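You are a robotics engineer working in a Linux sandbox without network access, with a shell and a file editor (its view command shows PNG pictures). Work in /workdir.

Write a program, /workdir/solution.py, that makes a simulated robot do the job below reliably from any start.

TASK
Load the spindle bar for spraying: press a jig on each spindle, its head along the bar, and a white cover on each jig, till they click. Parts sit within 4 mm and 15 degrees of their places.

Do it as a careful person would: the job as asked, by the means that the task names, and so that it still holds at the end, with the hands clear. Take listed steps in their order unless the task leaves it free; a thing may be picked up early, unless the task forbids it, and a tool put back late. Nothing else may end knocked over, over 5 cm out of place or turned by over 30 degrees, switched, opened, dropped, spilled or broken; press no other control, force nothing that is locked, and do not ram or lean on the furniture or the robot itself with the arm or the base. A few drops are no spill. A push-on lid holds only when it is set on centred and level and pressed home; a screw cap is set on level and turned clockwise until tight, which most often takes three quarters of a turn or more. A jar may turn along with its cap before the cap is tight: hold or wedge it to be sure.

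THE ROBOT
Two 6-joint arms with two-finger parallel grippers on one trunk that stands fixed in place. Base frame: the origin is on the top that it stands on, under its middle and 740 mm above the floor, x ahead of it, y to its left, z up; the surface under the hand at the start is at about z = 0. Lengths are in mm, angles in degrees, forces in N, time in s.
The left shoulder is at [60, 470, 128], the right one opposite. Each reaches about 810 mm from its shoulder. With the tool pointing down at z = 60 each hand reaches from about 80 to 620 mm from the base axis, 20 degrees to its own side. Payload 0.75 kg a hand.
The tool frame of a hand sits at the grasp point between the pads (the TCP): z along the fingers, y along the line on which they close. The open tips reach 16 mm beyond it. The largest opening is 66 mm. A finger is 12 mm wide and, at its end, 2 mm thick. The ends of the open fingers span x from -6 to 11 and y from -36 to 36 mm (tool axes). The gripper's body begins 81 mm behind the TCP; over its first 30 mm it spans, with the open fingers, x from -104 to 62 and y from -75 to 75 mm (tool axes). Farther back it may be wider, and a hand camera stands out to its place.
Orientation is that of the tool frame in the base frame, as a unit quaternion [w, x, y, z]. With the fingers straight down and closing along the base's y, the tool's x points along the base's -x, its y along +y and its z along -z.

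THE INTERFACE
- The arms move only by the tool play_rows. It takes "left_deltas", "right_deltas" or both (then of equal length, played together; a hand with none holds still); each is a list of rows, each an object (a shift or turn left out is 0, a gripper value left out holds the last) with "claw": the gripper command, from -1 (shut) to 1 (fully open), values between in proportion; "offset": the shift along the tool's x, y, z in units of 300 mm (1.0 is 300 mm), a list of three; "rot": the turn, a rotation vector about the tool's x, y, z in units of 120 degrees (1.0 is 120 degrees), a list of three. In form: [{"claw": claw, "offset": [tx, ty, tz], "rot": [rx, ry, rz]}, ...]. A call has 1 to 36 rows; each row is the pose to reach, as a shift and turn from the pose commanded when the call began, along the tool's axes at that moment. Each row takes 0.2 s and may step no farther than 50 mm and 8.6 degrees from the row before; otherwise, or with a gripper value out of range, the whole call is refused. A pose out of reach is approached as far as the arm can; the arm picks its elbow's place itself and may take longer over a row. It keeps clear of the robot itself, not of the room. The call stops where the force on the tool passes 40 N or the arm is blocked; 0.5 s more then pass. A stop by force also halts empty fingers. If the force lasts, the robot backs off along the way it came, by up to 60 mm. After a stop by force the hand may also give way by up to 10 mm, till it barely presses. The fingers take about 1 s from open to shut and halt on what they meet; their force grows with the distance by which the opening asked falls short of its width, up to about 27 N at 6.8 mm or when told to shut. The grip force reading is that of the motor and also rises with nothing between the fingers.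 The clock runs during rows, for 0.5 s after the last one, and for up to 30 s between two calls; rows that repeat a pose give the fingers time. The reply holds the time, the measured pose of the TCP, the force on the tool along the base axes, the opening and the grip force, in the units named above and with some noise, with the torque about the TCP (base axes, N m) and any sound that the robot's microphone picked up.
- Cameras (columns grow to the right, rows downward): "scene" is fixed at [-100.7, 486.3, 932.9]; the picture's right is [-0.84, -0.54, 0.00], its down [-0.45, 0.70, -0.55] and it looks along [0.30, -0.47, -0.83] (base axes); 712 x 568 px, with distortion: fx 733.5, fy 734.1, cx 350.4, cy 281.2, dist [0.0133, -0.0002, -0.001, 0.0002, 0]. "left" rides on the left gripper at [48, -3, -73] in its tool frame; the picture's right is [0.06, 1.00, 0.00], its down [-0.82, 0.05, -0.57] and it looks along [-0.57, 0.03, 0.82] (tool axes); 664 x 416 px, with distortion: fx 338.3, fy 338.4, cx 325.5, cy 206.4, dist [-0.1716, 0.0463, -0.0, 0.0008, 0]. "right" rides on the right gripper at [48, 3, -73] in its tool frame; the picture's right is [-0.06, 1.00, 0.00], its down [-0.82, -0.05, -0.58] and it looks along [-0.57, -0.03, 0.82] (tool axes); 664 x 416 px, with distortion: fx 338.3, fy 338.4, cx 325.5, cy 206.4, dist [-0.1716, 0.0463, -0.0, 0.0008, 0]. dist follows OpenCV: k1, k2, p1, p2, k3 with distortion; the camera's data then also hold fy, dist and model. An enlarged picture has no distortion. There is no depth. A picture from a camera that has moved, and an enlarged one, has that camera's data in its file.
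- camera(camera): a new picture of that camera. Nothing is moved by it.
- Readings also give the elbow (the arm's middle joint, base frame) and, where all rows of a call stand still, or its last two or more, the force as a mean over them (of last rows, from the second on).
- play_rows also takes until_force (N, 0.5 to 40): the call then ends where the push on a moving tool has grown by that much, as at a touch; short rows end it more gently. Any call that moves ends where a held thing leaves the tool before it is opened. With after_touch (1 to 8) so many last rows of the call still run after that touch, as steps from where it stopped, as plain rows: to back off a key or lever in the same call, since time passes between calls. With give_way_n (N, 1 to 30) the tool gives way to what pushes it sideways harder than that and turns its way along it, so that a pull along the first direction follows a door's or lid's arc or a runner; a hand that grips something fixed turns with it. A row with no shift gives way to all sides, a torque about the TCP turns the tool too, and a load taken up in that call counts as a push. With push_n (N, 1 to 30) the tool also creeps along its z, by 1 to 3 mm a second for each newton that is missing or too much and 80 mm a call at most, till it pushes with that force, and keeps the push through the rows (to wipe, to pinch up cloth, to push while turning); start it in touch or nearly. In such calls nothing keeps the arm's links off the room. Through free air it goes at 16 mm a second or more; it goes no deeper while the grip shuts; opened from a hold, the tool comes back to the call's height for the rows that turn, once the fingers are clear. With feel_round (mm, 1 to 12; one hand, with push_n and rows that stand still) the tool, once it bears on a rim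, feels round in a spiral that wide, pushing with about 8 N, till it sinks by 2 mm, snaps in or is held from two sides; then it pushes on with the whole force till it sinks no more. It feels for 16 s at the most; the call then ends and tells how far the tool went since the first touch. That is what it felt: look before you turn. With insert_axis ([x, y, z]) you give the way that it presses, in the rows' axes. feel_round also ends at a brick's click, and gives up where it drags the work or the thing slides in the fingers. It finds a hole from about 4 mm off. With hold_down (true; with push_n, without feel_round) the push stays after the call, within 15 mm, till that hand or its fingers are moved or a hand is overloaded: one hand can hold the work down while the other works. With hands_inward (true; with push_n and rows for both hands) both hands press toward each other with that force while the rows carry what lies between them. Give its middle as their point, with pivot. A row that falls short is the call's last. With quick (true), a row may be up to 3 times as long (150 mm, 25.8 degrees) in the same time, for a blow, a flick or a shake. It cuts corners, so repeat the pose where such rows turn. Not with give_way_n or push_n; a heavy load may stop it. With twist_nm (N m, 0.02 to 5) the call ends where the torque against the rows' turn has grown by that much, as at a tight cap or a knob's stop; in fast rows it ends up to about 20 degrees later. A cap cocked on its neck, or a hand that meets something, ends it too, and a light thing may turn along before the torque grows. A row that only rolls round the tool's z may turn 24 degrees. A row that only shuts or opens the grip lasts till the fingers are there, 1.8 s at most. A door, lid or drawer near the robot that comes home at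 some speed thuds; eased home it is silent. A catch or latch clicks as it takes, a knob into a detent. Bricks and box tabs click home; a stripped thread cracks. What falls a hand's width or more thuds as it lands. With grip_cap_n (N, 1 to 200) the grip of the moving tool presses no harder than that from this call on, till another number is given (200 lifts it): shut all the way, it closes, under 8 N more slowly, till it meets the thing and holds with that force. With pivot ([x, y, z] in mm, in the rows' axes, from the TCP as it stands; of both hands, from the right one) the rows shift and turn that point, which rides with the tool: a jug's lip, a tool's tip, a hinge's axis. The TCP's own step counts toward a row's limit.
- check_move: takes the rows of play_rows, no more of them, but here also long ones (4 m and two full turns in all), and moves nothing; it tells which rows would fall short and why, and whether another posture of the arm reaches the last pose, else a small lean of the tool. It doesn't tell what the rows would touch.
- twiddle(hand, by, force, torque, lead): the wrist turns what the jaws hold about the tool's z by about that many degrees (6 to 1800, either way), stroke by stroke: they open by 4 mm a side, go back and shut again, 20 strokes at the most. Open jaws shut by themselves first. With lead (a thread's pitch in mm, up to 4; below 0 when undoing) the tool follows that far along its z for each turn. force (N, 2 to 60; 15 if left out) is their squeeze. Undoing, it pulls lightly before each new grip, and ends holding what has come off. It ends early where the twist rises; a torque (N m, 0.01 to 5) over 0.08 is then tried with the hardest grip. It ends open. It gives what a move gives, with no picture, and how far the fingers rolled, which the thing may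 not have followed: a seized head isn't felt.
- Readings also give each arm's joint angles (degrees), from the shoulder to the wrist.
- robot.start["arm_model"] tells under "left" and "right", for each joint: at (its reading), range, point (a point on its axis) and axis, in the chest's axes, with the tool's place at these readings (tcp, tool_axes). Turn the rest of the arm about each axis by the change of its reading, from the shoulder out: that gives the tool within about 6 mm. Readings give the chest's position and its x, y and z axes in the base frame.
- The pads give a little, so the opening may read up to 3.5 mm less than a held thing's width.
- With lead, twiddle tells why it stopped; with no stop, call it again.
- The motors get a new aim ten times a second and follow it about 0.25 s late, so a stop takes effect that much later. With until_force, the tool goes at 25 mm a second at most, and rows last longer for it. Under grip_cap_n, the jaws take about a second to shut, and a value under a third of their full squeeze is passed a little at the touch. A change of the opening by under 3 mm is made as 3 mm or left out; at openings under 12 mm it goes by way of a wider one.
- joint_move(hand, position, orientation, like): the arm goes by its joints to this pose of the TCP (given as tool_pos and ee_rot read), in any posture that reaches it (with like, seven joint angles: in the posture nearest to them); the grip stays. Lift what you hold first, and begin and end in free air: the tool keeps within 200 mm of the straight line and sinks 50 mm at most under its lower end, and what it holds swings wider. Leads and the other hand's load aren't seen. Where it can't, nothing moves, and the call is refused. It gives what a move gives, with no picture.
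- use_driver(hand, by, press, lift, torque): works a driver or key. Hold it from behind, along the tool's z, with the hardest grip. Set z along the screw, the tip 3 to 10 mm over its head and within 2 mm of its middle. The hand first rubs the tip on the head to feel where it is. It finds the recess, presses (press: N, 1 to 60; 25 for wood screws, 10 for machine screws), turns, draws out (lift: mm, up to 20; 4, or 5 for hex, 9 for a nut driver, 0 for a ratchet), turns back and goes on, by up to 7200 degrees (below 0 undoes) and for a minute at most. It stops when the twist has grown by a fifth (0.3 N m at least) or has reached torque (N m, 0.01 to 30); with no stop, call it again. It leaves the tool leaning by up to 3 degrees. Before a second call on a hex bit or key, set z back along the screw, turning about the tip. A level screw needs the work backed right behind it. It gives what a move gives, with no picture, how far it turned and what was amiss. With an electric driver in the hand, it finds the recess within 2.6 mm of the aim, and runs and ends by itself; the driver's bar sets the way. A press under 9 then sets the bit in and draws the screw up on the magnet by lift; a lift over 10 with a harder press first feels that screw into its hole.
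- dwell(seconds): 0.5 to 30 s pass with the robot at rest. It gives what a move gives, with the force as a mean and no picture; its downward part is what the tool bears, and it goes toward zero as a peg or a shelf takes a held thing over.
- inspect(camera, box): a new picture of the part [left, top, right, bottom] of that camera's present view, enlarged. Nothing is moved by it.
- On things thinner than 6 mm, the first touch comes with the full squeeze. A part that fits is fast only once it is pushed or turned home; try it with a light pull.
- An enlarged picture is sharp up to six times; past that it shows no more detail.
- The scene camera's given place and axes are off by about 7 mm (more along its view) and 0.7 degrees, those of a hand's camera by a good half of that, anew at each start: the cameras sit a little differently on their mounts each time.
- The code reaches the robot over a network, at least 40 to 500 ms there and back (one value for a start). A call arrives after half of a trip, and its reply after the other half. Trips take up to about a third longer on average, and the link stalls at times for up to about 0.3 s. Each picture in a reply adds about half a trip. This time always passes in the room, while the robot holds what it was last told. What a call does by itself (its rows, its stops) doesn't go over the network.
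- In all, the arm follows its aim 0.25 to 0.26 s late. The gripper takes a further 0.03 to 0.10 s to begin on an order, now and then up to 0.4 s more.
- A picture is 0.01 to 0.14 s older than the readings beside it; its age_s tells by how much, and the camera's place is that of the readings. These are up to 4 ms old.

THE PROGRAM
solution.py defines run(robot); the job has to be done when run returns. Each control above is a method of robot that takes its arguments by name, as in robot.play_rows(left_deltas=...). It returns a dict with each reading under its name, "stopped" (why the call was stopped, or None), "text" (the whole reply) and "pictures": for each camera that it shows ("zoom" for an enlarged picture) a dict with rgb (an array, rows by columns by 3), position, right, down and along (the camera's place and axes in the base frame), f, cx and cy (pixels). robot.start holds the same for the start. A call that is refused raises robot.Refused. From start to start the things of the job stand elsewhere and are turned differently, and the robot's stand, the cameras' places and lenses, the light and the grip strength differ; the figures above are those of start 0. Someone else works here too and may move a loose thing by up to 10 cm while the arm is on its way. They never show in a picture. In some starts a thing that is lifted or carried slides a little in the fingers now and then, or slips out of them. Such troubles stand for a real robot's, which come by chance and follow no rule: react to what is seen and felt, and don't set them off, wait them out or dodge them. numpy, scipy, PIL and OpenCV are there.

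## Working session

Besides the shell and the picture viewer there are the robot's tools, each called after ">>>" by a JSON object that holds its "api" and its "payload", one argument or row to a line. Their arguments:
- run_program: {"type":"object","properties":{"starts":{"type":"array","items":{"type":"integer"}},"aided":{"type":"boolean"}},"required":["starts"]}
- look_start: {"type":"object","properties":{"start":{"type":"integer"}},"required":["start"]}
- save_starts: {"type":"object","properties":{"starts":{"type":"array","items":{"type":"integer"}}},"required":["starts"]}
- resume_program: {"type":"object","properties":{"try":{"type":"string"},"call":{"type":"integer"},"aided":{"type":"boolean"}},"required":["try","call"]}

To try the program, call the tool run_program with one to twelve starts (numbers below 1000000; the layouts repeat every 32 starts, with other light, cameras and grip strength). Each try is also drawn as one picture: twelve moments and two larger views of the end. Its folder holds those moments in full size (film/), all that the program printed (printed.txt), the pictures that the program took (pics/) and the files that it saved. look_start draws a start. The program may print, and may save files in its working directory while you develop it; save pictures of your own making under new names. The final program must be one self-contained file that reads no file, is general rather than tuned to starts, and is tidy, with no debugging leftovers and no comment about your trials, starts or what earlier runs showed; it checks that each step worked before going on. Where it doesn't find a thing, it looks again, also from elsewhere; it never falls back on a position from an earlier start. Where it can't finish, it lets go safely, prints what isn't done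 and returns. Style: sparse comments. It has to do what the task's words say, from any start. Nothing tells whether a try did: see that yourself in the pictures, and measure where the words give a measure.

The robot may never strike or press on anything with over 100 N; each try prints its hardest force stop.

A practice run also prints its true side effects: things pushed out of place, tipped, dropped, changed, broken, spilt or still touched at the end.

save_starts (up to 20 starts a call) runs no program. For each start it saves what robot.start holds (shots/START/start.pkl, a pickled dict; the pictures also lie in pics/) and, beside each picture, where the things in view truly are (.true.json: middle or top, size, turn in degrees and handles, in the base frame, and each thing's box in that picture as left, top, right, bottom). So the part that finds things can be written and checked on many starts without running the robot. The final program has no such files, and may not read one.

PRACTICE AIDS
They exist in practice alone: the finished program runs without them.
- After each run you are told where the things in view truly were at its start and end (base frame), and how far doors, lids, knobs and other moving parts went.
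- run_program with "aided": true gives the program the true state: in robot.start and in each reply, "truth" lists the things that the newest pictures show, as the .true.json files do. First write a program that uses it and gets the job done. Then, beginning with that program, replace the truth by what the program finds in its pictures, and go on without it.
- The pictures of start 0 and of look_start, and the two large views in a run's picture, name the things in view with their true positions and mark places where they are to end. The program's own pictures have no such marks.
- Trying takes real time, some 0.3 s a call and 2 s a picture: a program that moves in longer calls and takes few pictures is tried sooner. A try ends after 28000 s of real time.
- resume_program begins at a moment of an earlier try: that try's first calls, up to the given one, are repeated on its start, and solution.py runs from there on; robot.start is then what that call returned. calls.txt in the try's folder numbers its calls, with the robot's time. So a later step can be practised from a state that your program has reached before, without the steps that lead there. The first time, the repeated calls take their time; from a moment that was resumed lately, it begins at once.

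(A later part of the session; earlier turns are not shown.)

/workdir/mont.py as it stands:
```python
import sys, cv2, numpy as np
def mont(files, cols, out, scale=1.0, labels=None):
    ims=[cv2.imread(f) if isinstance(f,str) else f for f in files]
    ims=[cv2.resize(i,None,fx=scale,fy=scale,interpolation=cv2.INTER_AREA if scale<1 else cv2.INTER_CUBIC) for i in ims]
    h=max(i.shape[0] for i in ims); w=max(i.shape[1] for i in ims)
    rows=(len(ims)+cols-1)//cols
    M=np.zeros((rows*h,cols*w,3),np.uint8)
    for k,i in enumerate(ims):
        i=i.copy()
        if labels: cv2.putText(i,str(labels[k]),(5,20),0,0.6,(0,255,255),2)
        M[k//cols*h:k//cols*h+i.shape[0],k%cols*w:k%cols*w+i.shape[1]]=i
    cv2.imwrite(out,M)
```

View /workdir/v/m12.png

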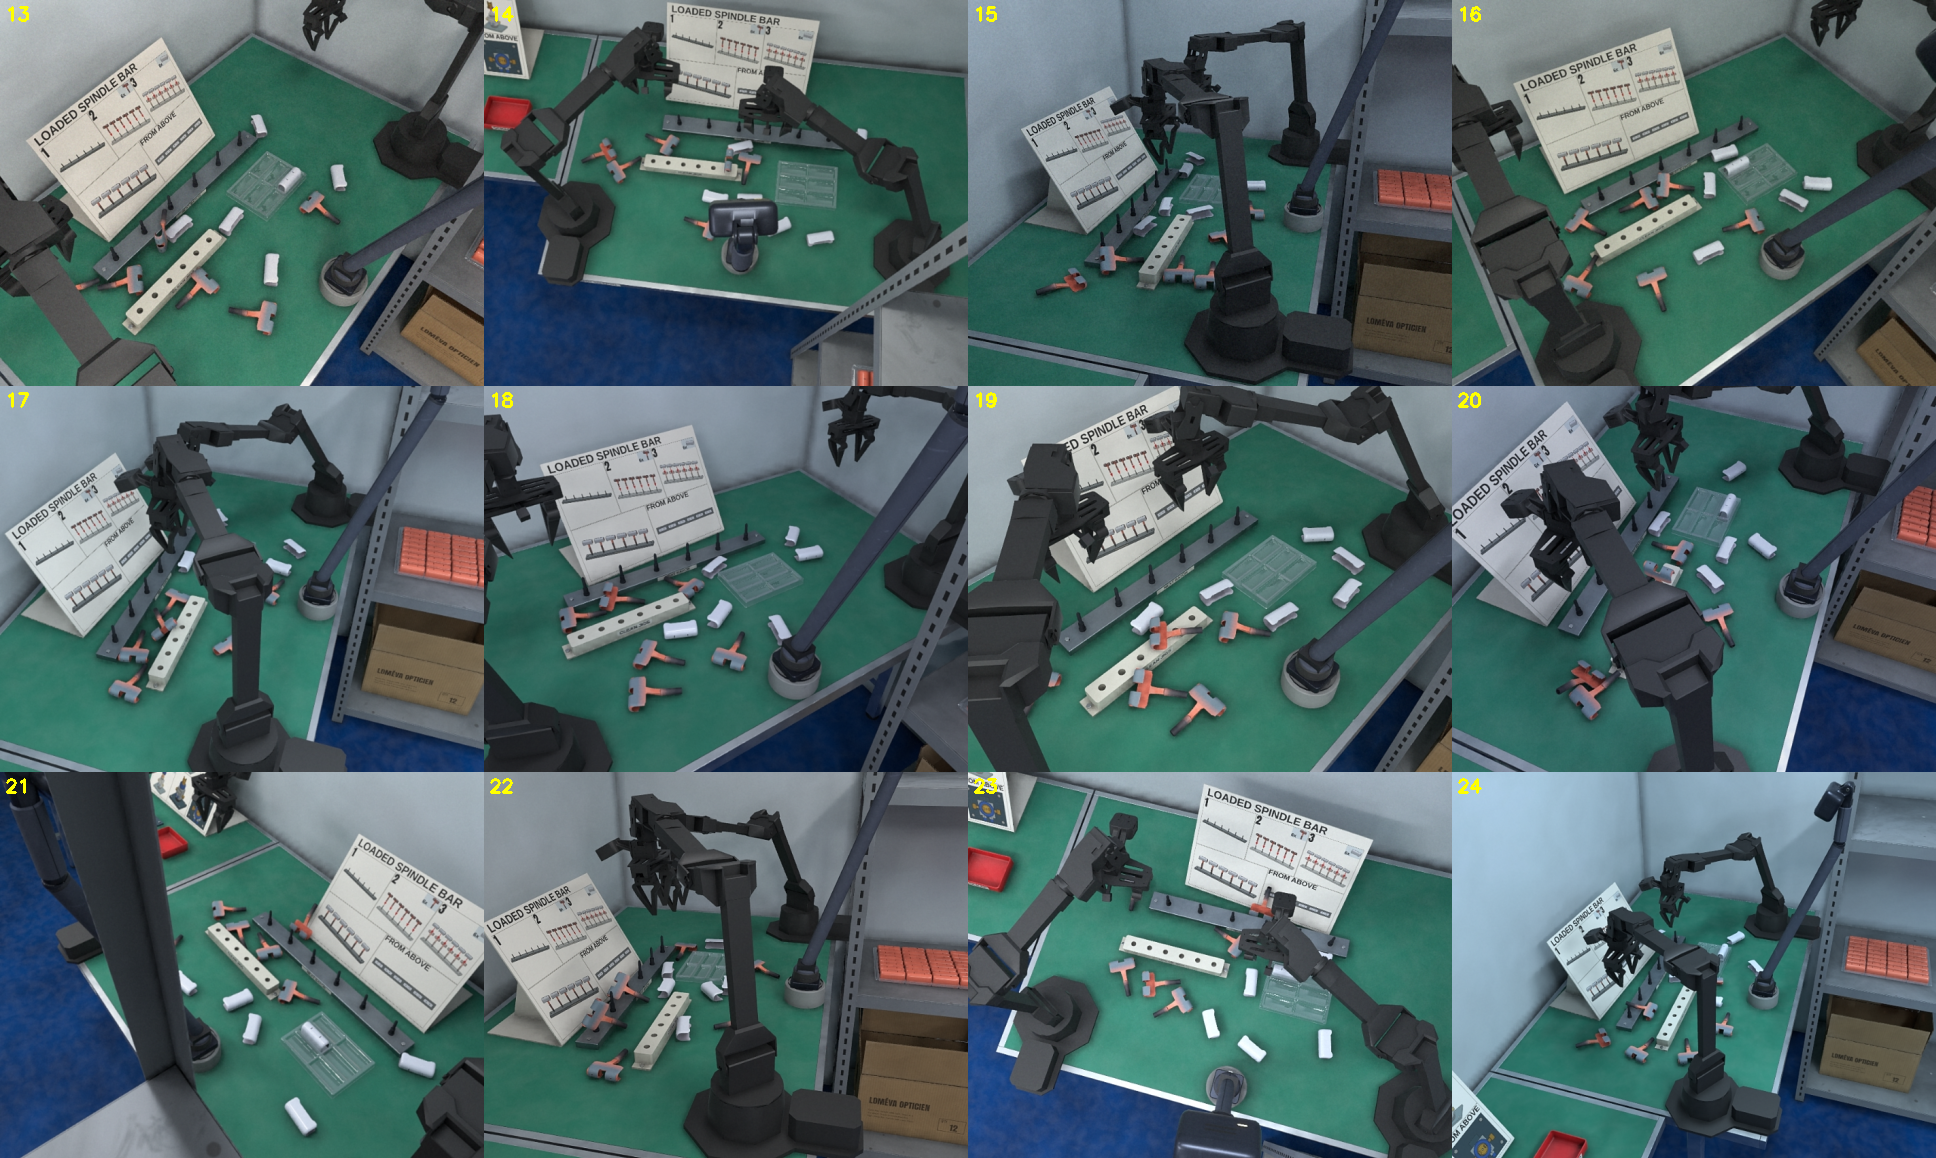

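>>> {"api": "look_start", "payload": {
  "start": 25
}}

```text
clock: 0.0
left_tool_pos: [313.4, 163.4, 276.2]
left_ee_rot: [-0.004, 0.001, 1.0, 0.006]
left_force: [-0.6, 0.0, -0.4]
left_moment: [-0.01, 0.02, -0.01]
left_opening: 66.0
left_finger_force: 0.0
left_joint angles: [50.4, 9.3, 0.0, 68.9, 0.0, 102.7, 50.2]
left_elbow: [128.0, 387.1, 414.9]
right_tool_pos: [340.0, -94.0, 217.5]
right_ee_rot: [-0.005, -0.003, 1.0, -0.006]
right_force: [-0.4, 0.5, 0.4]
right_moment: [-0.02, -0.02, -0.01]
right_opening: 66.0
right_finger_force: 0.1
right_joint angles: [53.3, 23.5, 0.0, 59.3, 0.1, 98.2, 53.0]
right_elbow: [164.1, -330.0, 379.0]
chest position: [-0.1, -0.1, 128.1]
chest axes: [[1.0, 0.0004, 0.0], [-0.0004, 1.0, 0.0], [0.0, 0.0, 1.0]]
pictures: runs/003_start25/pics/000_scene.png, runs/003_start25/pics/000_right.png, runs/003_start25/pics/000_left.png
```

View /workdir/v/m24.png

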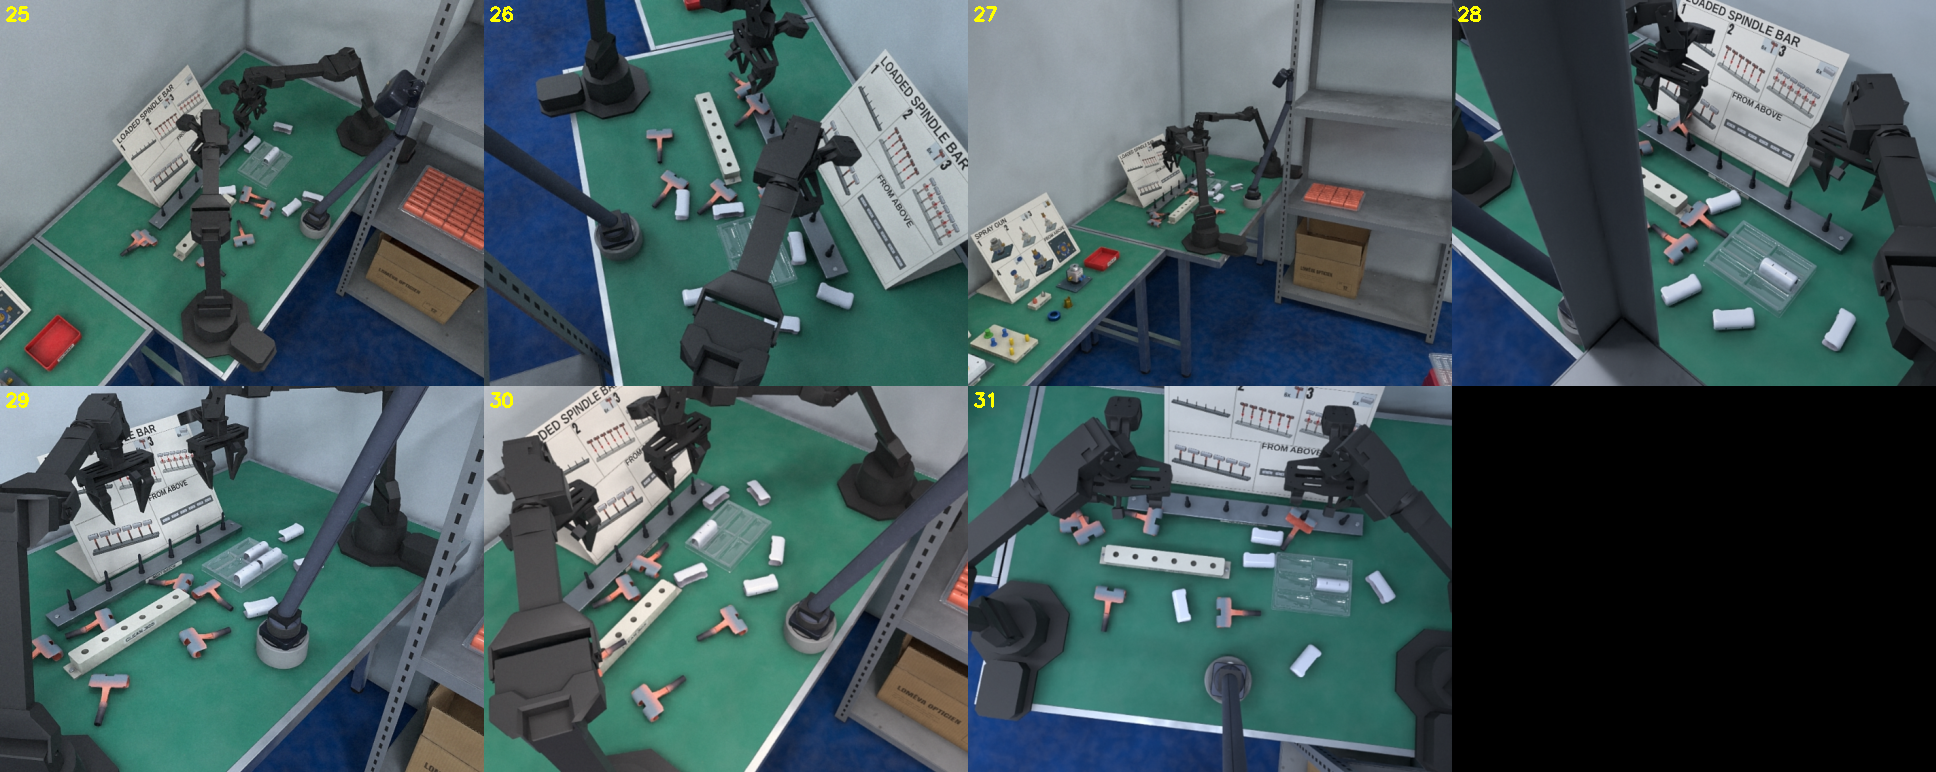

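```bash
cd /workdir; cat > lib0.py <<'E'
import numpy as np, pickle, time, cv2
from scipy.spatial.transform import Rotation as Rot
def q2R(q): return Rot.from_quat([q[1],q[2],q[3],q[0]]).as_matrix()
def R2q(R):
    q=Rot.from_matrix(R).as_quat(); return [float(q[3]),float(q[0]),float(q[1]),float(q[2])]
def rv(v): return Rot.from_rotvec(np.radians(np.asarray(v,float))).as_matrix()
def logR(R): return np.degrees(Rot.from_matrix(R).as_rotvec())
DOWN=np.diag([-1.,1,-1])
LOG=[]
class H:
    def __init__(s,robot,side):
        s.r=robot; s.side=side; s.read(robot.start); s.cp=s.p.copy(); s.cR=s.R.copy()
    def read(s,d):
        s.d=d; s.p=np.array(d[s.side+'_tool_pos'],float); s.R=q2R(d[s.side+'_ee_rot'])
    def go(s,p,R,claw=None,step=40,astep=7,hold=1,**k):
        p=np.array(p,float); dp=s.cR.T@(p-s.cp); dr=logR(s.cR.T@R)
        n=max(1,int(np.ceil(max(np.linalg.norm(dp)/step,np.linalg.norm(dr)/astep))))
        rows=[{'offset':list(dp*t/300),'rot':list(dr*t/120)} for t in list(np.arange(1,n+1)/n)+[1]*hold]
        if claw is not None:
            for r in rows: r['claw']=claw
        t=time.time()
        d=s.r.play_rows(**{s.side+'_deltas':rows},**k); s.cp=p; s.cR=R.copy(); s.read(d)
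        print(s.side,'go',np.round(p,1),'err',np.round(s.p-p,1),np.round(logR(s.R@R.T),1),'F',d[s.side+'_force'],'stop',d['stopped'],'clk',d['clock'],'pics',list(d.get('pictures',{})),'rt %.1f'%(time.time()-t))
        LOG.append(('go',s.side,p,R,{a:b for a,b in d.items() if a!='pictures'}))
        return d
    def pic(s,box=None,cam=None):
        cam=cam or s.side; t=time.time()
        d=s.r.camera(camera=cam) if box is None else s.r.inspect(camera=cam,box=[int(b) for b in box])
        print('pic',cam,box,{k:v['rgb'].shape for k,v in d['pictures'].items()},'rt %.1f'%(time.time()-t))
        LOG.append(('pic',cam,box,d)); return d
    def view(s,target,dist,az,el,roll=0):
        # camera looks at target along azimuth az, el below the horizon
        R=rv([0,0,az])@rv([0,-(90-el-34.8),0])@DOWN
        along=R@np.array([-.57,0,.82]); c=np.array(target)-dist*along
        return s.go(c-R@np.array([48,0,-73.]),R)
def proj(p,X):
    X=np.atleast_2d(X)-p['position']; x=X@p['right']/(X@p['along']); y=X@p['down']/(X@p['along'])
    k=p.get('dist',np.zeros(5)); r2=x*x+y*y; g=1+k[0]*r2+k[1]*r2*r2
    return np.c_[p['cx']+p['f']*x*g,p['cy']+p.get('fy',p['f'])*y*g]
def dump(): pickle.dump(LOG,open('log.pkl','wb'))
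E
cat lib0.py > solution.py; cat >> solution.py <<'E'
def run(robot):
    L=H(robot,'left'); R=H(robot,'right')
    d=L.go(L.p,L.R); print(d['text']); print(d.keys())
    for az,el,dist in [(0,80,200),(0,55,170),(-60,50,170),(-120,50,170),(60,55,170)]:
        L.view([191,247,10],dist,az,el); d=L.pic(); d=L.pic([215,110,445,310])
    print(d['text'])
    L.view([430,200,30],200,0,50); L.pic(); L.pic([215,110,445,310])
    L.go([300,330,220],DOWN)
    for az,el,dist in [(0,80,200),(20,45,160),(80,50,160),(120,50,160),(-70,50,160)]:
        R.view([182,-264,12],dist,az,el); d=R.pic(); d=R.pic([225,130,425,290])
    R.view([243,-161,20],170,60,50); R.pic(); R.pic([225,130,425,290])
    R.view([540,0,130],260,0,25); R.pic(); R.pic([150,60,500,360])
    dump()
E
```

```text
(no output)
```

>>> {"api": "run_program", "payload": {
  "starts": [0],
  "aided": true
}}

```text
start 0: the program ran to its end; ended at 44 s after 41 calls; force stops 0; side effects: none; picture: runs/004_start0/film.png
truly, at the start (base frame, mm): clean jig middle [356.0, 349.0, 8.0], turned -166.0 degrees; clean jig middle [158.0, 91.0, 8.0], turned 85.0 degrees; clean jig middle [346.0, -5.0, 8.0], turned -139.0 degrees; clean jig middle [191.0, 247.0, 8.0], turned -73.0 degrees; clean jig middle [265.0, 39.0, 12.0], turned -38.0 degrees; clean jig middle [346.0, 251.0, 8.0], turned 162.0 degrees; bare cover middle [109.0, -10.0, 12.0], turned -165.0 degrees; bare cover middle [375.0, 125.0, 12.0], turned 85.0 degrees; bare cover middle [185.0, -16.0, 12.0], turned -99.0 degrees; bare cover middle [396.0, -305.0, 12.0], turned 118.0 degrees; bare cover middle [182.0, -264.0, 12.0], turned 116.0 degrees; bare cover middle [243.0, -161.0, 20.0], turned -90.0 degrees; supply blister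 tray middle [285.0, -120.0, 8.0], turned -90.0 degrees; leaflet middle [587.0, 70.0, 133.0], turned -87.0 degrees
truly, at the end (base frame, mm): clean jig middle [356.0, 349.0, 8.0], turned -166.0 degrees; clean jig middle [158.0, 91.0, 8.0], turned 85.0 degrees; clean jig middle [346.0, -5.0, 8.0], turned -139.0 degrees; clean jig middle [191.0, 247.0, 8.0], turned -73.0 degrees; clean jig middle [265.0, 39.0, 12.0], turned -38.0 degrees; clean jig middle [346.0, 251.0, 8.0], turned 162.0 degrees; bare cover middle [109.0, -10.0, 12.0], turned -165.0 degrees; bare cover middle [375.0, 125.0, 12.0], turned 85.0 degrees; bare cover middle [185.0, -16.0, 12.0], turned -99.0 degrees; bare cover middle [396.0, -305.0, 12.0], turned 118.0 degrees; bare cover middle [182.0, -264.0, 12.0], turned 116.0 degrees; bare cover middle [243.0, -161.0, 20.0], turned -90.0 degrees; supply blister tray middle [285.0, -120.0, 8.0], turned -90.0 degrees; leaflet middle [587.0, 70.0, 133.0], turned -87.0 degrees
ics [] rt 0.6
pic left None {'left': (416, 664, 3)} rt 0.7
pic left [215, 110, 445, 310] {'zoom': (415, 664, 3)} rt 0.4
left go [166.4 204.5  76.2] err [ 2.6  3.  -0.8] [ 0.3 -0.5 -0.1] F [-1.5, 2.7, -0.5] stop None clk 18.5 pics [] rt 1.3
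pic left None {'left': (416, 664, 3)} rt 0.7
pic left [215, 110, 445, 310] {'zoom': (415, 664, 3)} rt 0.4
2.00 times; it has an f, cx and cy of its own
left go [356.  200.  114.6] err [-2.7  1.5 -0.3] [ 0.1 -0.1 -0.1] F [-4.2, 2.6, 0.0] stop None clk 21.7 pics [] rt 0.6
pic left None {'left': (416, 664, 3)} rt 0.5
pic left [215, 110, 445, 310] {'zoom': (415, 664, 3)} rt 0.4
left go [300. 330. 220.] err [ 3.3  0.6 -2.6] [ 0.2 -0.3  0.1] F [3.6, -2.4, -0.1] stop None clk 24.2 pics [] rt 0.5
right go [ 160.3 -264.   122.3] err [-1.  -0.6 -1. ] [-0.1 -0.1  0.5] F [2.6, 3.0, 0.4] stop None clk 26.7 pics [] rt 0.8
pic right None {'right': (416, 664, 3)} rt 0.5
pic right [225, 130, 425, 290] {'zoom': (415, 664, 3)} rt 0.4
right go [ 132.4 -282.1   61.6] err [2.4 0.4 1.5] [-0.  -0.2 -0.2] F [2.0, 3.5, 0.6] stop None clk 29.2 pics [] rt 0.5
pic right None {'right': (416, 664, 3)} rt 0.6
pic right [225, 130, 425, 290] {'zoom': (415, 664, 3)} rt 0.4
right go [ 173.6 -311.6   66. ] err [-0.9 -1.3  1. ] [ 0.3 -0.6  0.2] F [-2.3, -2.4, -1.4] stop None clk 32.4 pics [] rt 0.7
pic right None {'right': (416, 664, 3)} rt 0.5
pic right [225, 130, 425, 290] {'zoom': (415, 664, 3)} rt 0.4
right go [ 206.1 -305.8   66. ] err [-1.7 -0.2 -1.2] [ 0.4 -0.1 -0.1] F [-1.6, -2.1, -0.2] stop None clk 35.0 pics [] rt 0.5
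pic right None {'right': (416, 664, 3)} rt 0.7
pic right [225, 130, 425, 290] {'zoom': (415, 664, 3)} rt 0.4
right go [ 165.5 -218.6   66. ] err [ 10.7 -26.5   1.4] [  0.3  -0.7 -51.9] F [-1.3, -3.7, -1.8] stop None clk 39.8 pics [] rt 1.1
pic right None {'right': (416, 664, 3)} rt 0.6
pic right [225, 130, 425, 290] {'zoom': (415, 664, 3)} rt 0.4
right go [ 215.6 -208.4   81.7] err [-40. -36. -14.] [ -1.7   0.2 178.9] F [0.5, -1.4, 0.3] stop None clk 41.1 pics [] rt 0.5
pic right None {'right': (416, 664, 3)} rt 0.5
pic right [225, 130, 425, 290] {'zoom': (415, 664, 3)} rt 0.4
right go [382.9   0.  200.8] err [-296.1 -350.4  -75.4] [  16.     6.9 -151.3] F [-0.2, 0.4, -1.9] stop stopped in row 7 (right hand): the arm was blocked (upper arm on something outside); the commanded pose is now the measured one clk 43.7 pics [] rt 0.6
pic right None {'right': (416, 664, 3)} rt 0.5
pic right [150, 60, 500, 360] {'zoom': (415, 664, 3)} rt 0.4
```

```bash
cd /workdir; ls runs/004_start0 runs/004_start0/pics | head -30; head -c 2500 runs/004_start0/printed.txt; head -5 runs/004_start0/calls.txt | cut -c1-300; python3 -c "
from mont import *
import glob
f=sorted(glob.glob('runs/004_start0/pics/*zoom.png')); print(f)
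mont(f[:6],3,'v/a.png',1.0); mont(f[6:],3,'v/b.png',1.0)
"
```

```text
runs/004_start0:
calls.txt
film
film.png
log.pkl
pics
printed.txt
solution.py

runs/004_start0/pics:
000_left.json
000_left.png
000_right.json
000_right.png
000_scene.json
000_scene.png
003_left.json
003_left.png
004_zoom.json
004_zoom.png
007_left.json
007_left.png
008_zoom.json
008_zoom.png
010_left.json
010_left.png
011_zoom.json
011_zoom.png
014_left.json
014_left.png
left go [395.3 327.2 214.2] err [ 0.  -0.1  0. ] [-0.1  0.1  0. ] F [-0.7, 0.1, -0.1] stop None clk 1.0 pics [] rt 0.2
clock: 1.0
left_tool_pos: [395.3, 327.1, 214.2]
left_ee_rot: [-0.007, 0.002, 1.0, 0.003]
left_force: [-0.7, 0.1, -0.1]
left_mean force: [-0.44, -0.04, -0.19]
left_moment: [0.06, 0.02, 0.0]
left_opening: 66.0
left_finger_force: 0.1
left_joint angles: [23.1, 1.6, 0.0, 90.8, 0.0, 88.5, 22.9]
left_elbow: [122.1, 443.1, 426.0]
right_tool_pos: [342.6, -83.4, 235.3]
right_ee_rot: [-0.005, -0.003, 1.0, -0.005]
right_force: [-2.6, -4.6, -2.5]
right_mean force: [-2.76, -3.49, -2.4]
right_moment: [0.12, -0.14, -0.03]
right_opening: 66.0
right_finger_force: 0.0
right_joint angles: [53.8, 27.0, 0.0, 50.1, 0.1, 103.7, 53.4]
right_elbow: [171.9, -316.7, 368.1]
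left joints allow a turn about the tool's z of: [190.0, -150.0]
chest position: [0.0, -0.0, 128.0]
chest axes: [[1.0, 0.0, 0.0], [0.0, 1.0, 0.0], [0.0, 0.0, 1.0]]
dict_keys(['stopped', 'text', 'clock', 'left_tool_pos', 'left_ee_rot', 'left_force', 'left_mean force', 'left_moment', 'left_opening', 'left_finger_force', 'left_joint angles', 'left_elbow', 'right_tool_pos', 'right_ee_rot', 'right_force', 'right_mean force', 'right_moment', 'right_opening', 'right_finger_force', 'right_joint angles', 'right_elbow', "left joints allow a turn about the tool's z of", 'chest position', 'chest axes', 'truth', 'pictures'])
left go [169.3 247.  120.3] err [ 0.5 -3.   1.6] [ 0.2 -0.7 -0. ] F [2.3, -1.9, 1.6] stop None clk 3.3 pics [] rt 0.5
pic left None {'left': (416, 664, 3)} rt 0.5
pic left [215, 110, 445, 310] {'zoom': (415, 664, 3)} rt 0.4
left go [141.9 247.   76.2] err [ 1.8 -0.6 -0.9] [ 0.6 -0.1  0. ] F [1.2, -3.3, 0.3] stop None clk 5.5 pics [] rt 0.4
pic left None {'left': (416, 664, 3)} rt 0.6
pic left [215, 110, 445, 310] {'zoom': (415, 664, 3)} rt 0.4
left go [163.6 294.4  71.7] err [ 1.7 -0.8  1. ] [ 0.4 -0.4  0.2] F [0.4, -2.7, -0.3] stop None clk 8.7 pics [] rt 0.7
pic left None {'left': (416, 664, 3)} rt 0.5
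pic left [215, 110, 445, 310] {'zoom': (415, 664, 3)} rt 0.4
left go [218.4 294.4  71.7] err [ 0.5  0.7 -0.4] [ 0.3 -0.6  0.2] F [-2.3, 1.6, -0.6] stop None clk 11.9 pics [] rt 0.6
pic left None {'left': (416, 664, 3)} rt 0.7
pic left [215, 110, 445, 310] {'zoom': (415, 664, 3)} rt 0.4
left go [166.4 204.5  76.2] err [ 2.6  3.  -0.8] [ 0.3 -0.5 -0.1] F [-1.5, 2.7, -0.5] stop None clk 18.5 pics [] rt 1.3
pic left None {'left': (416, 664, 3)} rt 0.7
pic left [215, 110, 445, 310] {'zoom': (415,1 1.0 s play_rows
2 3.3 s play_rows
3 3.5 s camera
4 3.8 s inspect
5 5.5 s play_rows
['runs/004_start0/pics/004_zoom.png', 'runs/004_start0/pics/008_zoom.png', 'runs/004_start0/pics/011_zoom.png', 'runs/004_start0/pics/015_zoom.png', 'runs/004_start0/pics/019_zoom.png', 'runs/004_start0/pics/022_zoom.png', 'runs/004_start0/pics/027_zoom.png', 'runs/004_start0/pics/031_zoom.png', 'runs/004_start0/pics/034_zoom.png', 'runs/004_start0/pics/038_zoom.png', 'runs/004_start0/pics/041_zoom.png', 'runs/004_start0/pics/045_zoom.png', 'runs/004_start0/pics/048_zoom.png']
```

View /workdir/v/a.png

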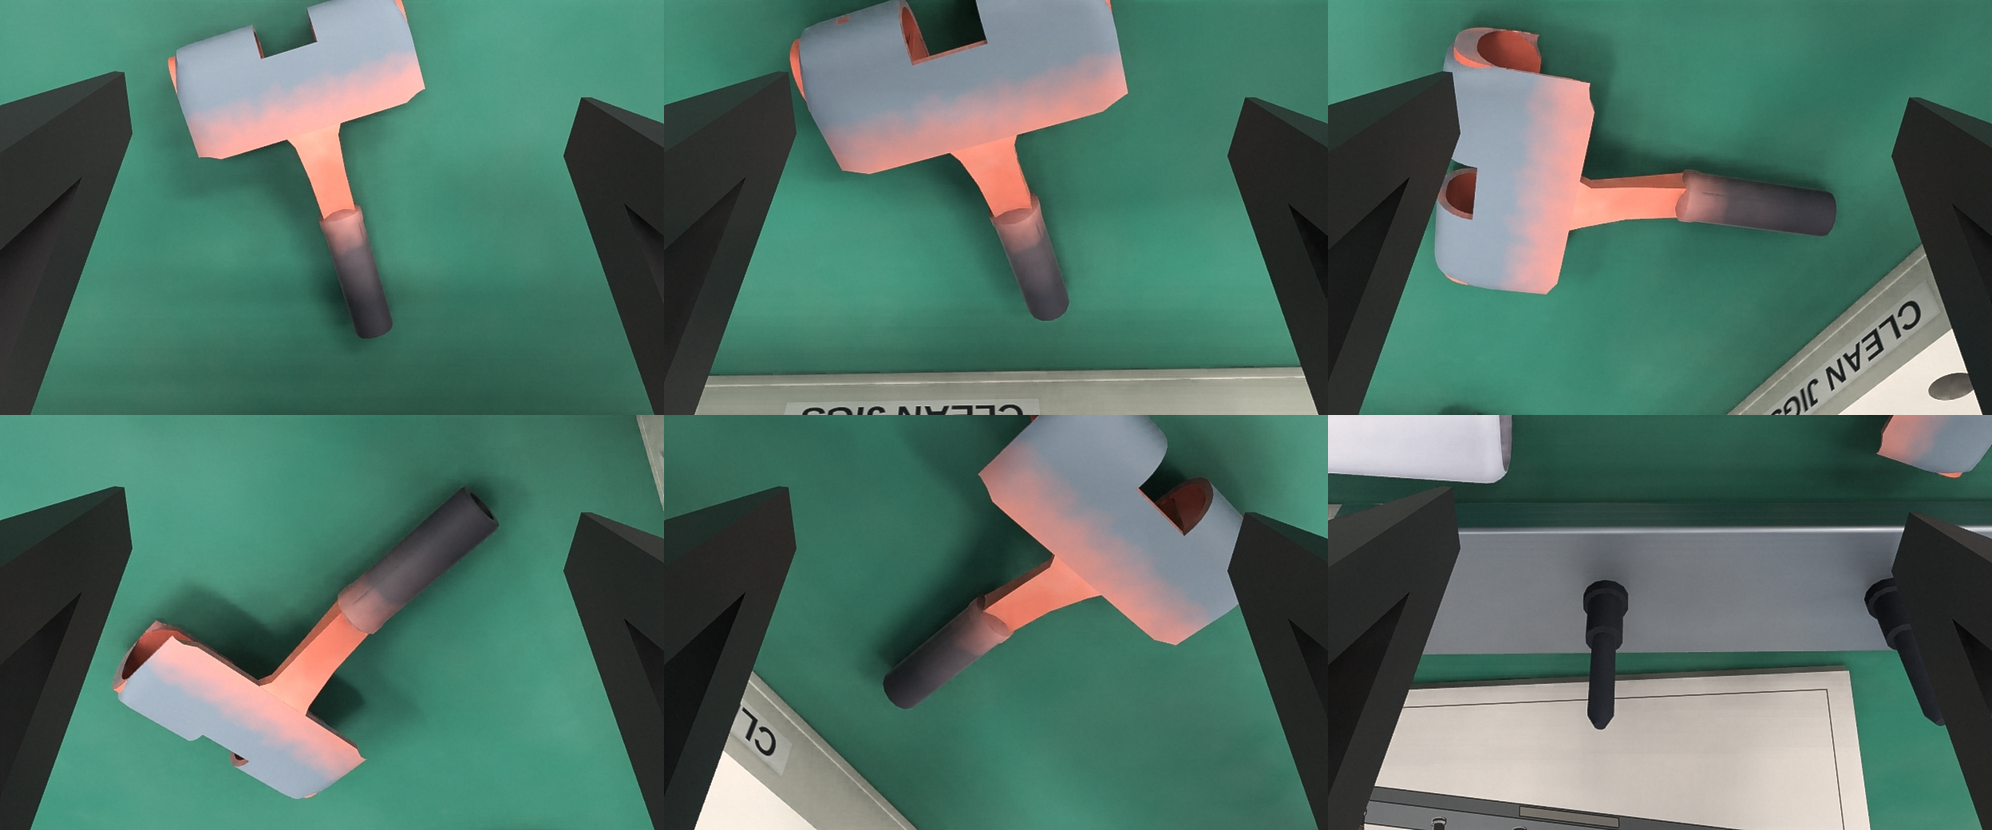

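View /workdir/v/b.png

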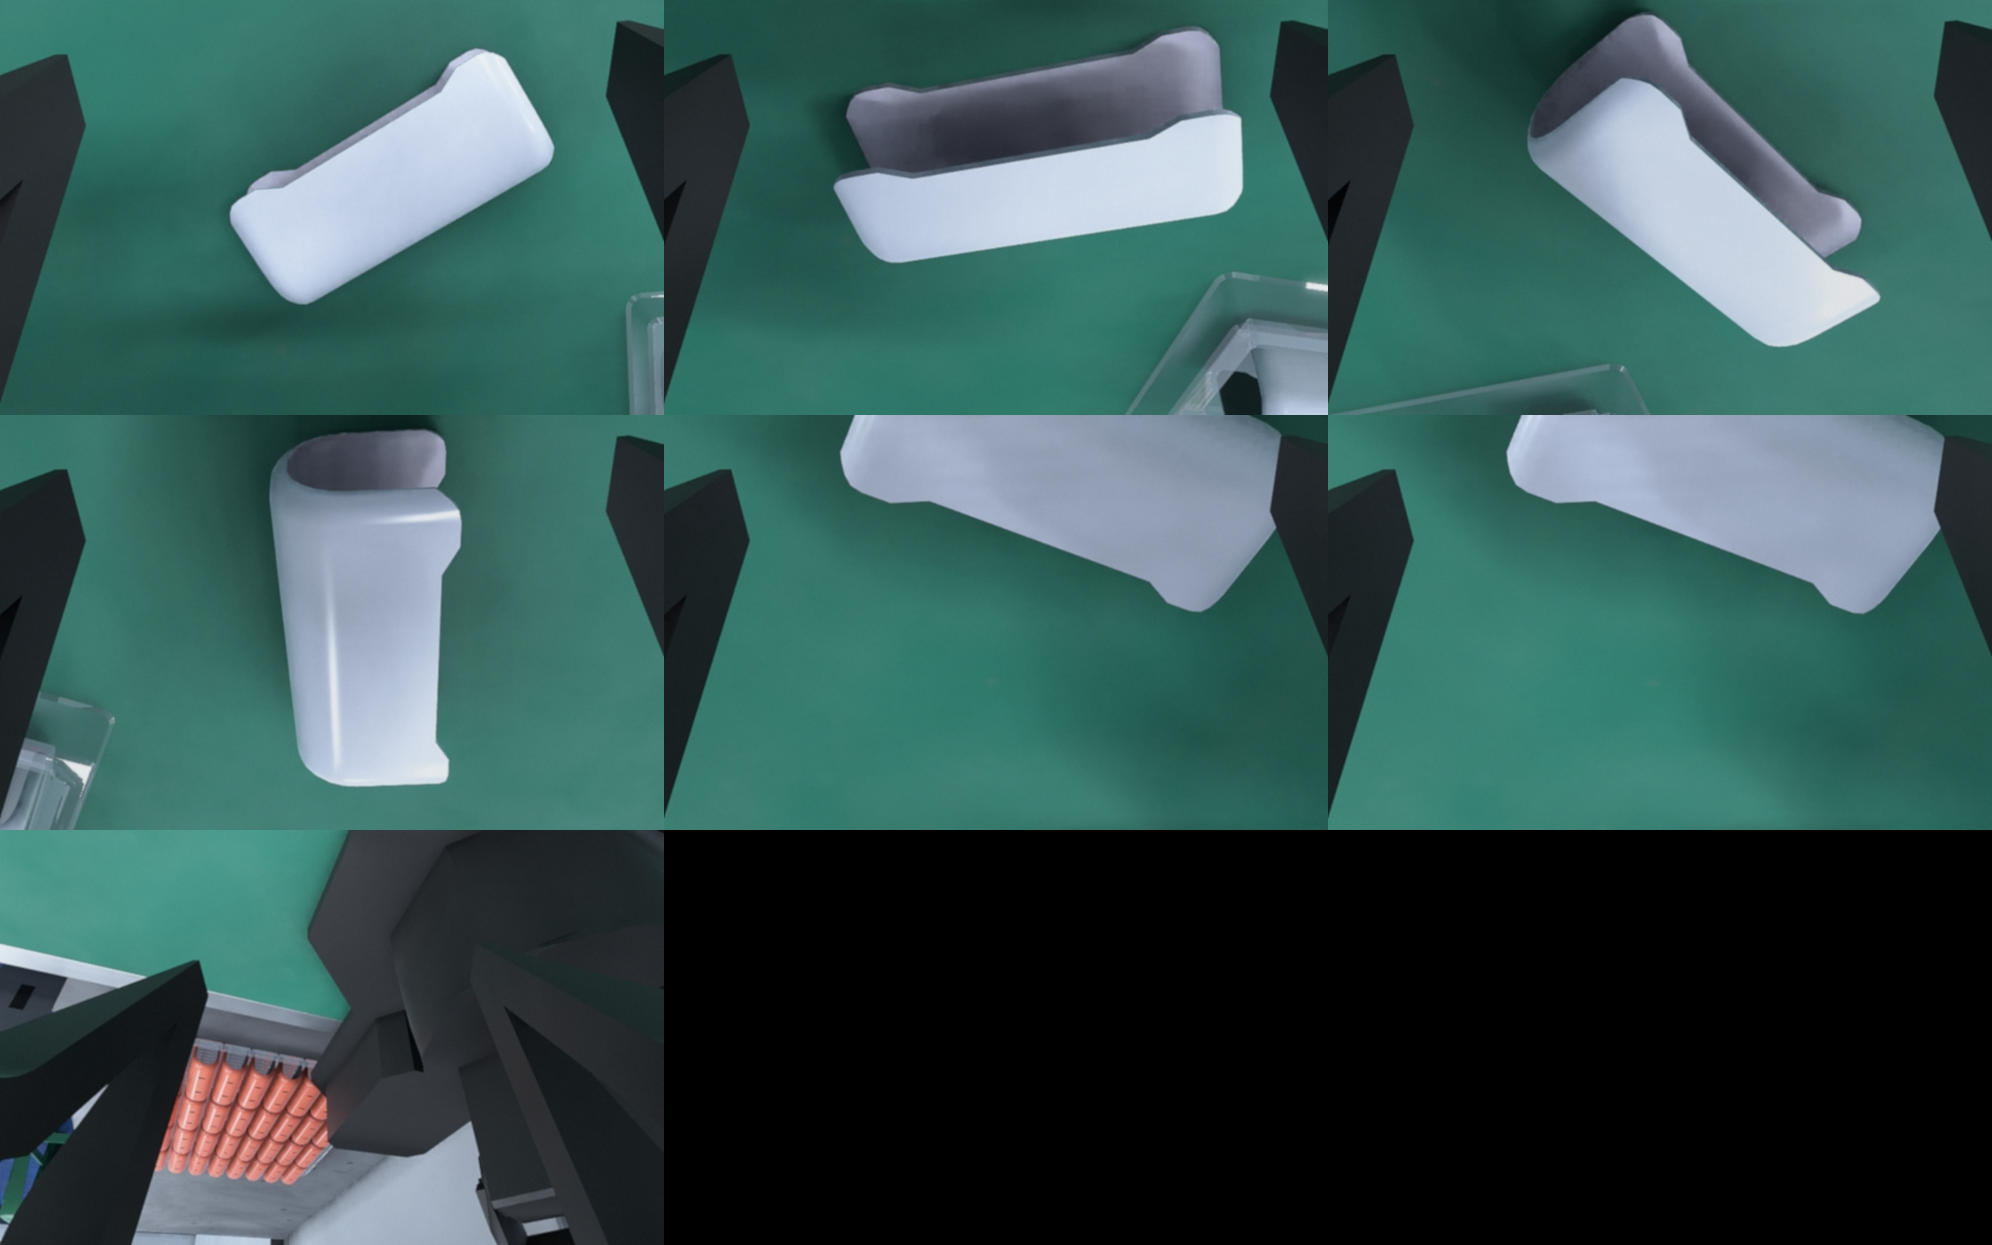

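```bash
cd /workdir; mkdir -p dev; cat > dev/kin.py <<'E'
import numpy as np, pickle, time, cv2
from scipy.spatial.transform import Rotation as Rot
def q2R(q): return Rot.from_quat([q[1],q[2],q[3],q[0]]).as_matrix()
def rv(v): return cv2.Rodrigues(np.radians(np.asarray(v,float)))[0]
def logR(R): return np.degrees(Rot.from_matrix(R).as_rotvec())
def pose(R=None,p=(0,0,0)):
    T=np.eye(4); T[:3,3]=p
    if R is not None: T[:3,:3]=R
    return T
inv=np.linalg.inv
DOWN=np.diag([-1.,1,-1])
SH={'left':np.array([60.,470,128]),'right':np.array([60.,-470,128])}
L1=np.hypot(300,59.55); A1=np.degrees(np.arctan2(59.55,300)); L2=300.; L3=199.744
LIM=np.array([[-175,175],[-104,70],[2,178],[-175,175],[-105,126],[-175,175.]])
X2T=np.array([[0,0,1.],[0,1,0],[-1,0,0]])
def Rx(a): return rv([a,0,0])
def Ry(a): return rv([0,a,0])
def Rz(a): return rv([0,0,a])
def chain(side,a):
    R1=Rz(a[0]); e=SH[side]+R1@Ry(a[1]+A1)@[0,0,L1]; R3=R1@Ry(a[1]+a[2]-90); w=e+R3[:,0]*L2
    R4=R3@Rx(a[3]); R5=R4@Ry(a[4]); R6=R5@Rx(a[5])
    T=pose(R6@X2T,w+R6[:,0]*L3)
    ax=np.array([[0,0,1.],R1[:,1],R1[:,1],R3[:,0],R4[:,1],R5[:,0]]); pt=np.array([SH[side],SH[side],e,w,w,w])
    return T,ax,pt
def fk(side,a): return chain(side,a)[0]
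def ik(side,T,near=None):
    w=T[:3,3]-T[:3,2]*L3-SH[side]; a1=np.degrees(np.arctan2(w[1],w[0])); r=np.hypot(w[0],w[1]); d=np.linalg.norm(w)
    if d>L1+L2-.5 or d<60: return None
    b=np.degrees(np.arccos((L1**2+d*d-L2**2)/(2*L1*d))); g=np.degrees(np.arccos((L1**2+L2**2-d*d)/(2*L1*L2)))
    a2=np.degrees(np.arctan2(r,w[2]))-b-A1; a3=180-g+A1
    M=(Rz(a1)@Ry(a2+a3-90)).T@T[:3,:3]@X2T.T
    a5=np.degrees(np.arccos(np.clip(M[0,0],-1,1))); a4=np.degrees(np.arctan2(M[1,0],-M[2,0])); a6=np.degrees(np.arctan2(M[0,1],M[0,2]))
    s=np.array([a1,a2,a3,a4,a5,a6])
    if near is not None:
        s2=np.array([a1,a2,a3,(a4+360)%360-180,-a5,(a6+360)%360-180])
        if np.abs(s2-near).sum()<np.abs(s-near).sum(): s=s2
    return s
def ok(a,m=3): return a is not None and np.all(a>LIM[:,0]+m) and np.all(a<LIM[:,1]-m)
def joints(side,d):
    q=np.array(d[side+'_joint angles'])[[0,1,3,4,5,6]]
    return q*([-1,1,1,-1,1,-1] if side=='left' else 1)
def toolT(side,d): return pose(q2R(d[side+'_ee_rot']),d[side+'_tool_pos'])
def camT(p): return pose(np.c_[p['right'],p['down'],p['along']],p['position'])
E
cat > t.py <<'E'
import sys; sys.path.insert(0,'dev')
from kin import *
np.set_printoptions(precision=2,suppress=True,linewidth=200)
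L=pickle.load(open('runs/004_start0/log.pkl','rb'))
for e in L:
    if e[0]=='go':
        side=e[1]; d=e[4]; a=joints(side,d); T=toolT(side,d); F=fk(side,a)
        c=ik(side,pose(e[3],e[2]))
        print(side,a,F[:3,3]-T[:3,3],logR(F[:3,:3]@T[:3,:3].T),'cmd-meas',c-a)
np.set_printoptions(precision=4)
for e in L[:8]:
    if e[0]=='pic':
        d=e[3]; p=list(d['pictures'].values())[0]; print({k:v for k,v in p.items() if k not in('rgb','position','right','down','along')}, list(d.keys())[:6])
for s in range(0,32,5):
    d=pickle.load(open(f'shots/{s}/start.pkl','rb'))
    for side in ('left','right'):
        p=d['pictures'][side]; M=inv(toolT(side,d))@camT(p); print(s,side,M[:3,3],logR(M[:3,:3]),p['f'],p['fy'],p['cx'],p['cy'],p['dist'],p['rgb'].shape)
    print(d['chest position'],d['chest axes'],d['pictures']['scene']['rgb'].shape)
E
python3 t.py
```

```text
left [-23.1   1.6  90.8  -0.   88.5 -22.9] [-0.02 -0.11 -0.26] [0.01 0.03 0.03] cmd-meas [-0.05 -0.07  0.04  0.15 -0.05 -0.03]
left [-49.8  -6.4 121.8 -18.3  81.4 -44.3] [-0.13  0.15 -0.01] [-0.02  0.07 -0.05] cmd-meas [ 0.68 -0.11  0.64 -0.41 -0.03  0.85]
left [-69.8 -13.9 135.8   0.6  58.5 -70.1] [ 0.51 -0.12 -0.04] [-0.02  0.   -0.02] cmd-meas [-0.2  -0.72  0.46 -0.38 -0.2  -0.01]
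left [-59.7 -24.4 145.3   0.7  54.   -0.3] [ 0.08 -0.02  0.1 ] [ 0.01 -0.02  0.02] cmd-meas [ 0.3  -0.28  0.45 -0.77 -0.28  0.94]
left [-44.  -15.3 138.1  -5.3  55.7  78.7] [ 0.32 -0.04  0.19] [-0.09 -0.07  0.02] cmd-meas [ 0.31  0.21 -0.2  -0.79  0.41  0.96]
left [ -68.    -5.7  127.3    0.8   58.6 -128.3] [-0.3  -0.2   0.11] [-0.06  0.08 -0.02] cmd-meas [-0.27  0.19 -0.38 -0.62  0.11 -0.06]
left [-44.4   8.4 101.7   4.1  66.2 -45.7] [-0.14 -0.29 -0.2 ] [-0.04 -0.03 -0.12] cmd-meas [ 0.23  0.49 -0.79 -0.15  0.32  0.07]
left [-30.1 -15.  108.    0.3  86.8 -30.1] [-0.39 -0.2   0.35] [-0.07  0.02 -0.13] cmd-meas [-0.16 -0.32 -0.13 -0.3   0.65 -0.16]
right [ 48.4 -10.2 126.   18.2  81.7  42.5] [ 0.48 -0.03  0.34] [ 0.11 -0.1  -0.03] cmd-meas [-0.18  0.09 -0.17  0.22  0.13  0.25]
right [ 76.9 -24.2 147.9 -11.2  51.2  63.7] [ 0.05 -0.04  0.01] [0.01 0.   0.07] cmd-meas [ 0.56  0.03  0.29  0.12 -0.23  0.37]
right [ 52.  -26.4 148.1   2.8  53.2 -29.9] [-0.   -0.17 -0.24] [0.02 0.04 0.07] cmd-meas [-0.16  0.92 -0.51  0.26  0.14  0.02]
right [ 43.9 -18.  142.1   6.4  54.5 -79.9] [-0.04  0.08 -0.12] [-0.03 -0.01  0.2 ] cmd-meas [-0.16  0.3  -0.59 -0.24  0.61  0.16]
right [  62.8   -7.4  131.2   -0.2   61.  -175.2] [-0.01 -0.16 -0.16] [ 0.05  0.02 -0.01] cmd-meas [  6.9    3.07  -3.12  -3.67  -0.72 316.94]
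right [  63.3   -7.4  131.1   -0.7   61.  -175.2] [ 0.27  0.04 -0.04] [ 0.13 -0.05 -0.01] cmd-meas [ -4.1    1.36  -4.62   0.79  -6.64 174.35]
right [  59.5  -34.5  142.7   10.8   86.  -151.1] [ 0.03 -0.49 -0.42] [ 0.06 -0.03  0.03] cmd-meas [  5.18  69.82 -94.72 -38.03  -2.47 215.72]
{'f': 338.3, 'cx': 325.5, 'cy': 206.4, 'fy': 338.4, 'dist': array([-0.1716,  0.0463, -0.    ,  0.0008,  0.    ]), 'model': 'radial', 'age_s': 0.018} ['stopped', 'text', 'taken', 'truth', 'pictures']
{'f': 676.8, 'cx': 322.4, 'cy': 199.7, 'age_s': 0.021} ['stopped', 'text', '2.00 times; it has an f, cx and cy of its own', 'truth', 'pictures']
{'f': 338.3, 'cx': 325.5, 'cy': 206.4, 'fy': 338.4, 'dist': array([-0.1716,  0.0463, -0.    ,  0.0008,  0.    ]), 'model': 'radial', 'age_s': 0.036} ['stopped', 'text', 'taken', 'truth', 'pictures']
{'f': 676.8, 'cx': 322.4, 'cy': 199.7, 'age_s': 0.019} ['stopped', 'text', '2.00 times; it has an f, cx and cy of its own', 'truth', 'pictures']
0 left [ 47.5683  -2.4027 -72.9552] [-27.967  -26.3789  83.5928] 338.3 338.4 325.5 206.4 [-0.1716  0.0463 -0.      0.0008  0.    ] (416, 664, 3)
0 right [ 47.3213   2.345  -73.4561] [-26.8245 -28.4861  90.1693] 338.3 338.4 325.5 206.4 [-0.1716  0.0463 -0.      0.0008  0.    ] (416, 664, 3)
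[0.0, -0.0, 128.0] [[1.0, 0.0, 0.0], [0.0, 1.0, 0.0], [0.0, 0.0, 1.0]] (568, 712, 3)
5 left [ 48.0744  -2.91   -73.2568] [-27.9987 -26.3542  83.5984] 338.3 338.4 325.5 206.4 [-0.1716  0.0463 -0.      0.0008  0.    ] (416, 664, 3)
5 right [ 46.9196   2.8449 -73.6795] [-26.8807 -28.4809  90.3055] 338.3 338.4 325.5 206.4 [-0.1716  0.0463 -0.      0.0008  0.    ] (416, 664, 3)
[0.0, 0.1, 128.1] [[1.0, 0.0, 0.0], [0.0, 1.0, 0.0], [0.0, 0.0, 1.0]] (568, 712, 3)
10 left [ 48.037   -3.1635 -73.2553] [-28.0471 -26.5422  83.63  ] 338.3 338.4 325.5 206.4 [-0.1716  0.0463 -0.      0.0008  0.    ] (416, 664, 3)
10 right [ 47.2754   3.0605 -73.5894] [-26.9197 -28.4807  90.2205] 338.3 338.4 325.5 206.4 [-0.1716  0.0463 -0.      0.0008  0.    ] (416, 664, 3)
[-0.0, 0.0, 128.0] [[1.0, 0.0004, 0.0], [-0.0004, 1.0, 0.0], [0.0, 0.0, 1.0]] (568, 712, 3)
15 left [ 49.5046  -3.1788 -72.358 ] [-28.0528 -26.5073  83.5878] 338.3 338.4 325.5 206.4 [-0.1716  0.0463 -0.      0.0008  0.    ] (416, 664, 3)
15 right [ 47.2675   3.2983 -73.4673] [-26.8204 -28.5825  90.3061] 338.3 338.4 325.5 206.4 [-0.1716  0.0463 -0.      0.0008  0.    ] (416, 664, 3)
[0.0, 0.1, 128.0] [[1.0, 0.0, 0.0], [0.0, 1.0, 0.0], [0.0, 0.0, 1.0]] (568, 712, 3)
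20 left [ 47.7787  -2.1677 -72.9573] [-28.0601 -26.4776  83.5672] 338.3 338.4 325.5 206.4 [-0.1716  0.0463 -0.      0.0008  0.    ] (416, 664, 3)
20 right [ 48.0301   2.318  -73.3691] [-26.9118 -28.5207  90.1879] 338.3 338.4 325.5 206.4 [-0.1716  0.0463 -0.      0.0008  0.    ] (416, 664, 3)
[0.2, -0.1, 128.1] [[1.0, 0.0, 0.0], [0.0, 1.0, 0.0], [0.0, 0.0, 1.0]] (568, 712, 3)
25 left [ 47.1818  -2.4126 -73.2585] [-28.1173 -26.3838  83.5549] 338.3 338.4 325.5 206.4 [-0.1716  0.0463 -0.      0.0008  0.    ] (416, 664, 3)
25 right [ 48.2212   2.303  -73.4526] [-26.9211 -28.4939  90.1421] 338.3 338.4 325.5 206.4 [-0.1716  0.0463 -0.      0.0008  0.    ] (416, 664, 3)
[-0.1, -0.1, 128.1] [[1.0, 0.0004, 0.0], [-0.0004, 1.0, 0.0], [0.0, 0.0, 1.0]] (568, 712, 3)
30 left [ 48.5264  -2.9102 -73.0436] [-27.9888 -26.3996  83.706 ] 338.3 338.4 325.5 206.4 [-0.1716  0.0463 -0.      0.0008  0.    ] (416, 664, 3)
30 right [ 46.9158   3.1477 -73.4838] [-26.7881 -28.5452  90.2991] 338.3 338.4 325.5 206.4 [-0.1716  0.0463 -0.      0.0008  0.    ] (416, 664, 3)
[-0.0, -0.0, 128.0] [[1.0, 0.0, 0.0], [0.0, 1.0, 0.0], [0.0, 0.0, 1.0]] (568, 712, 3)
```

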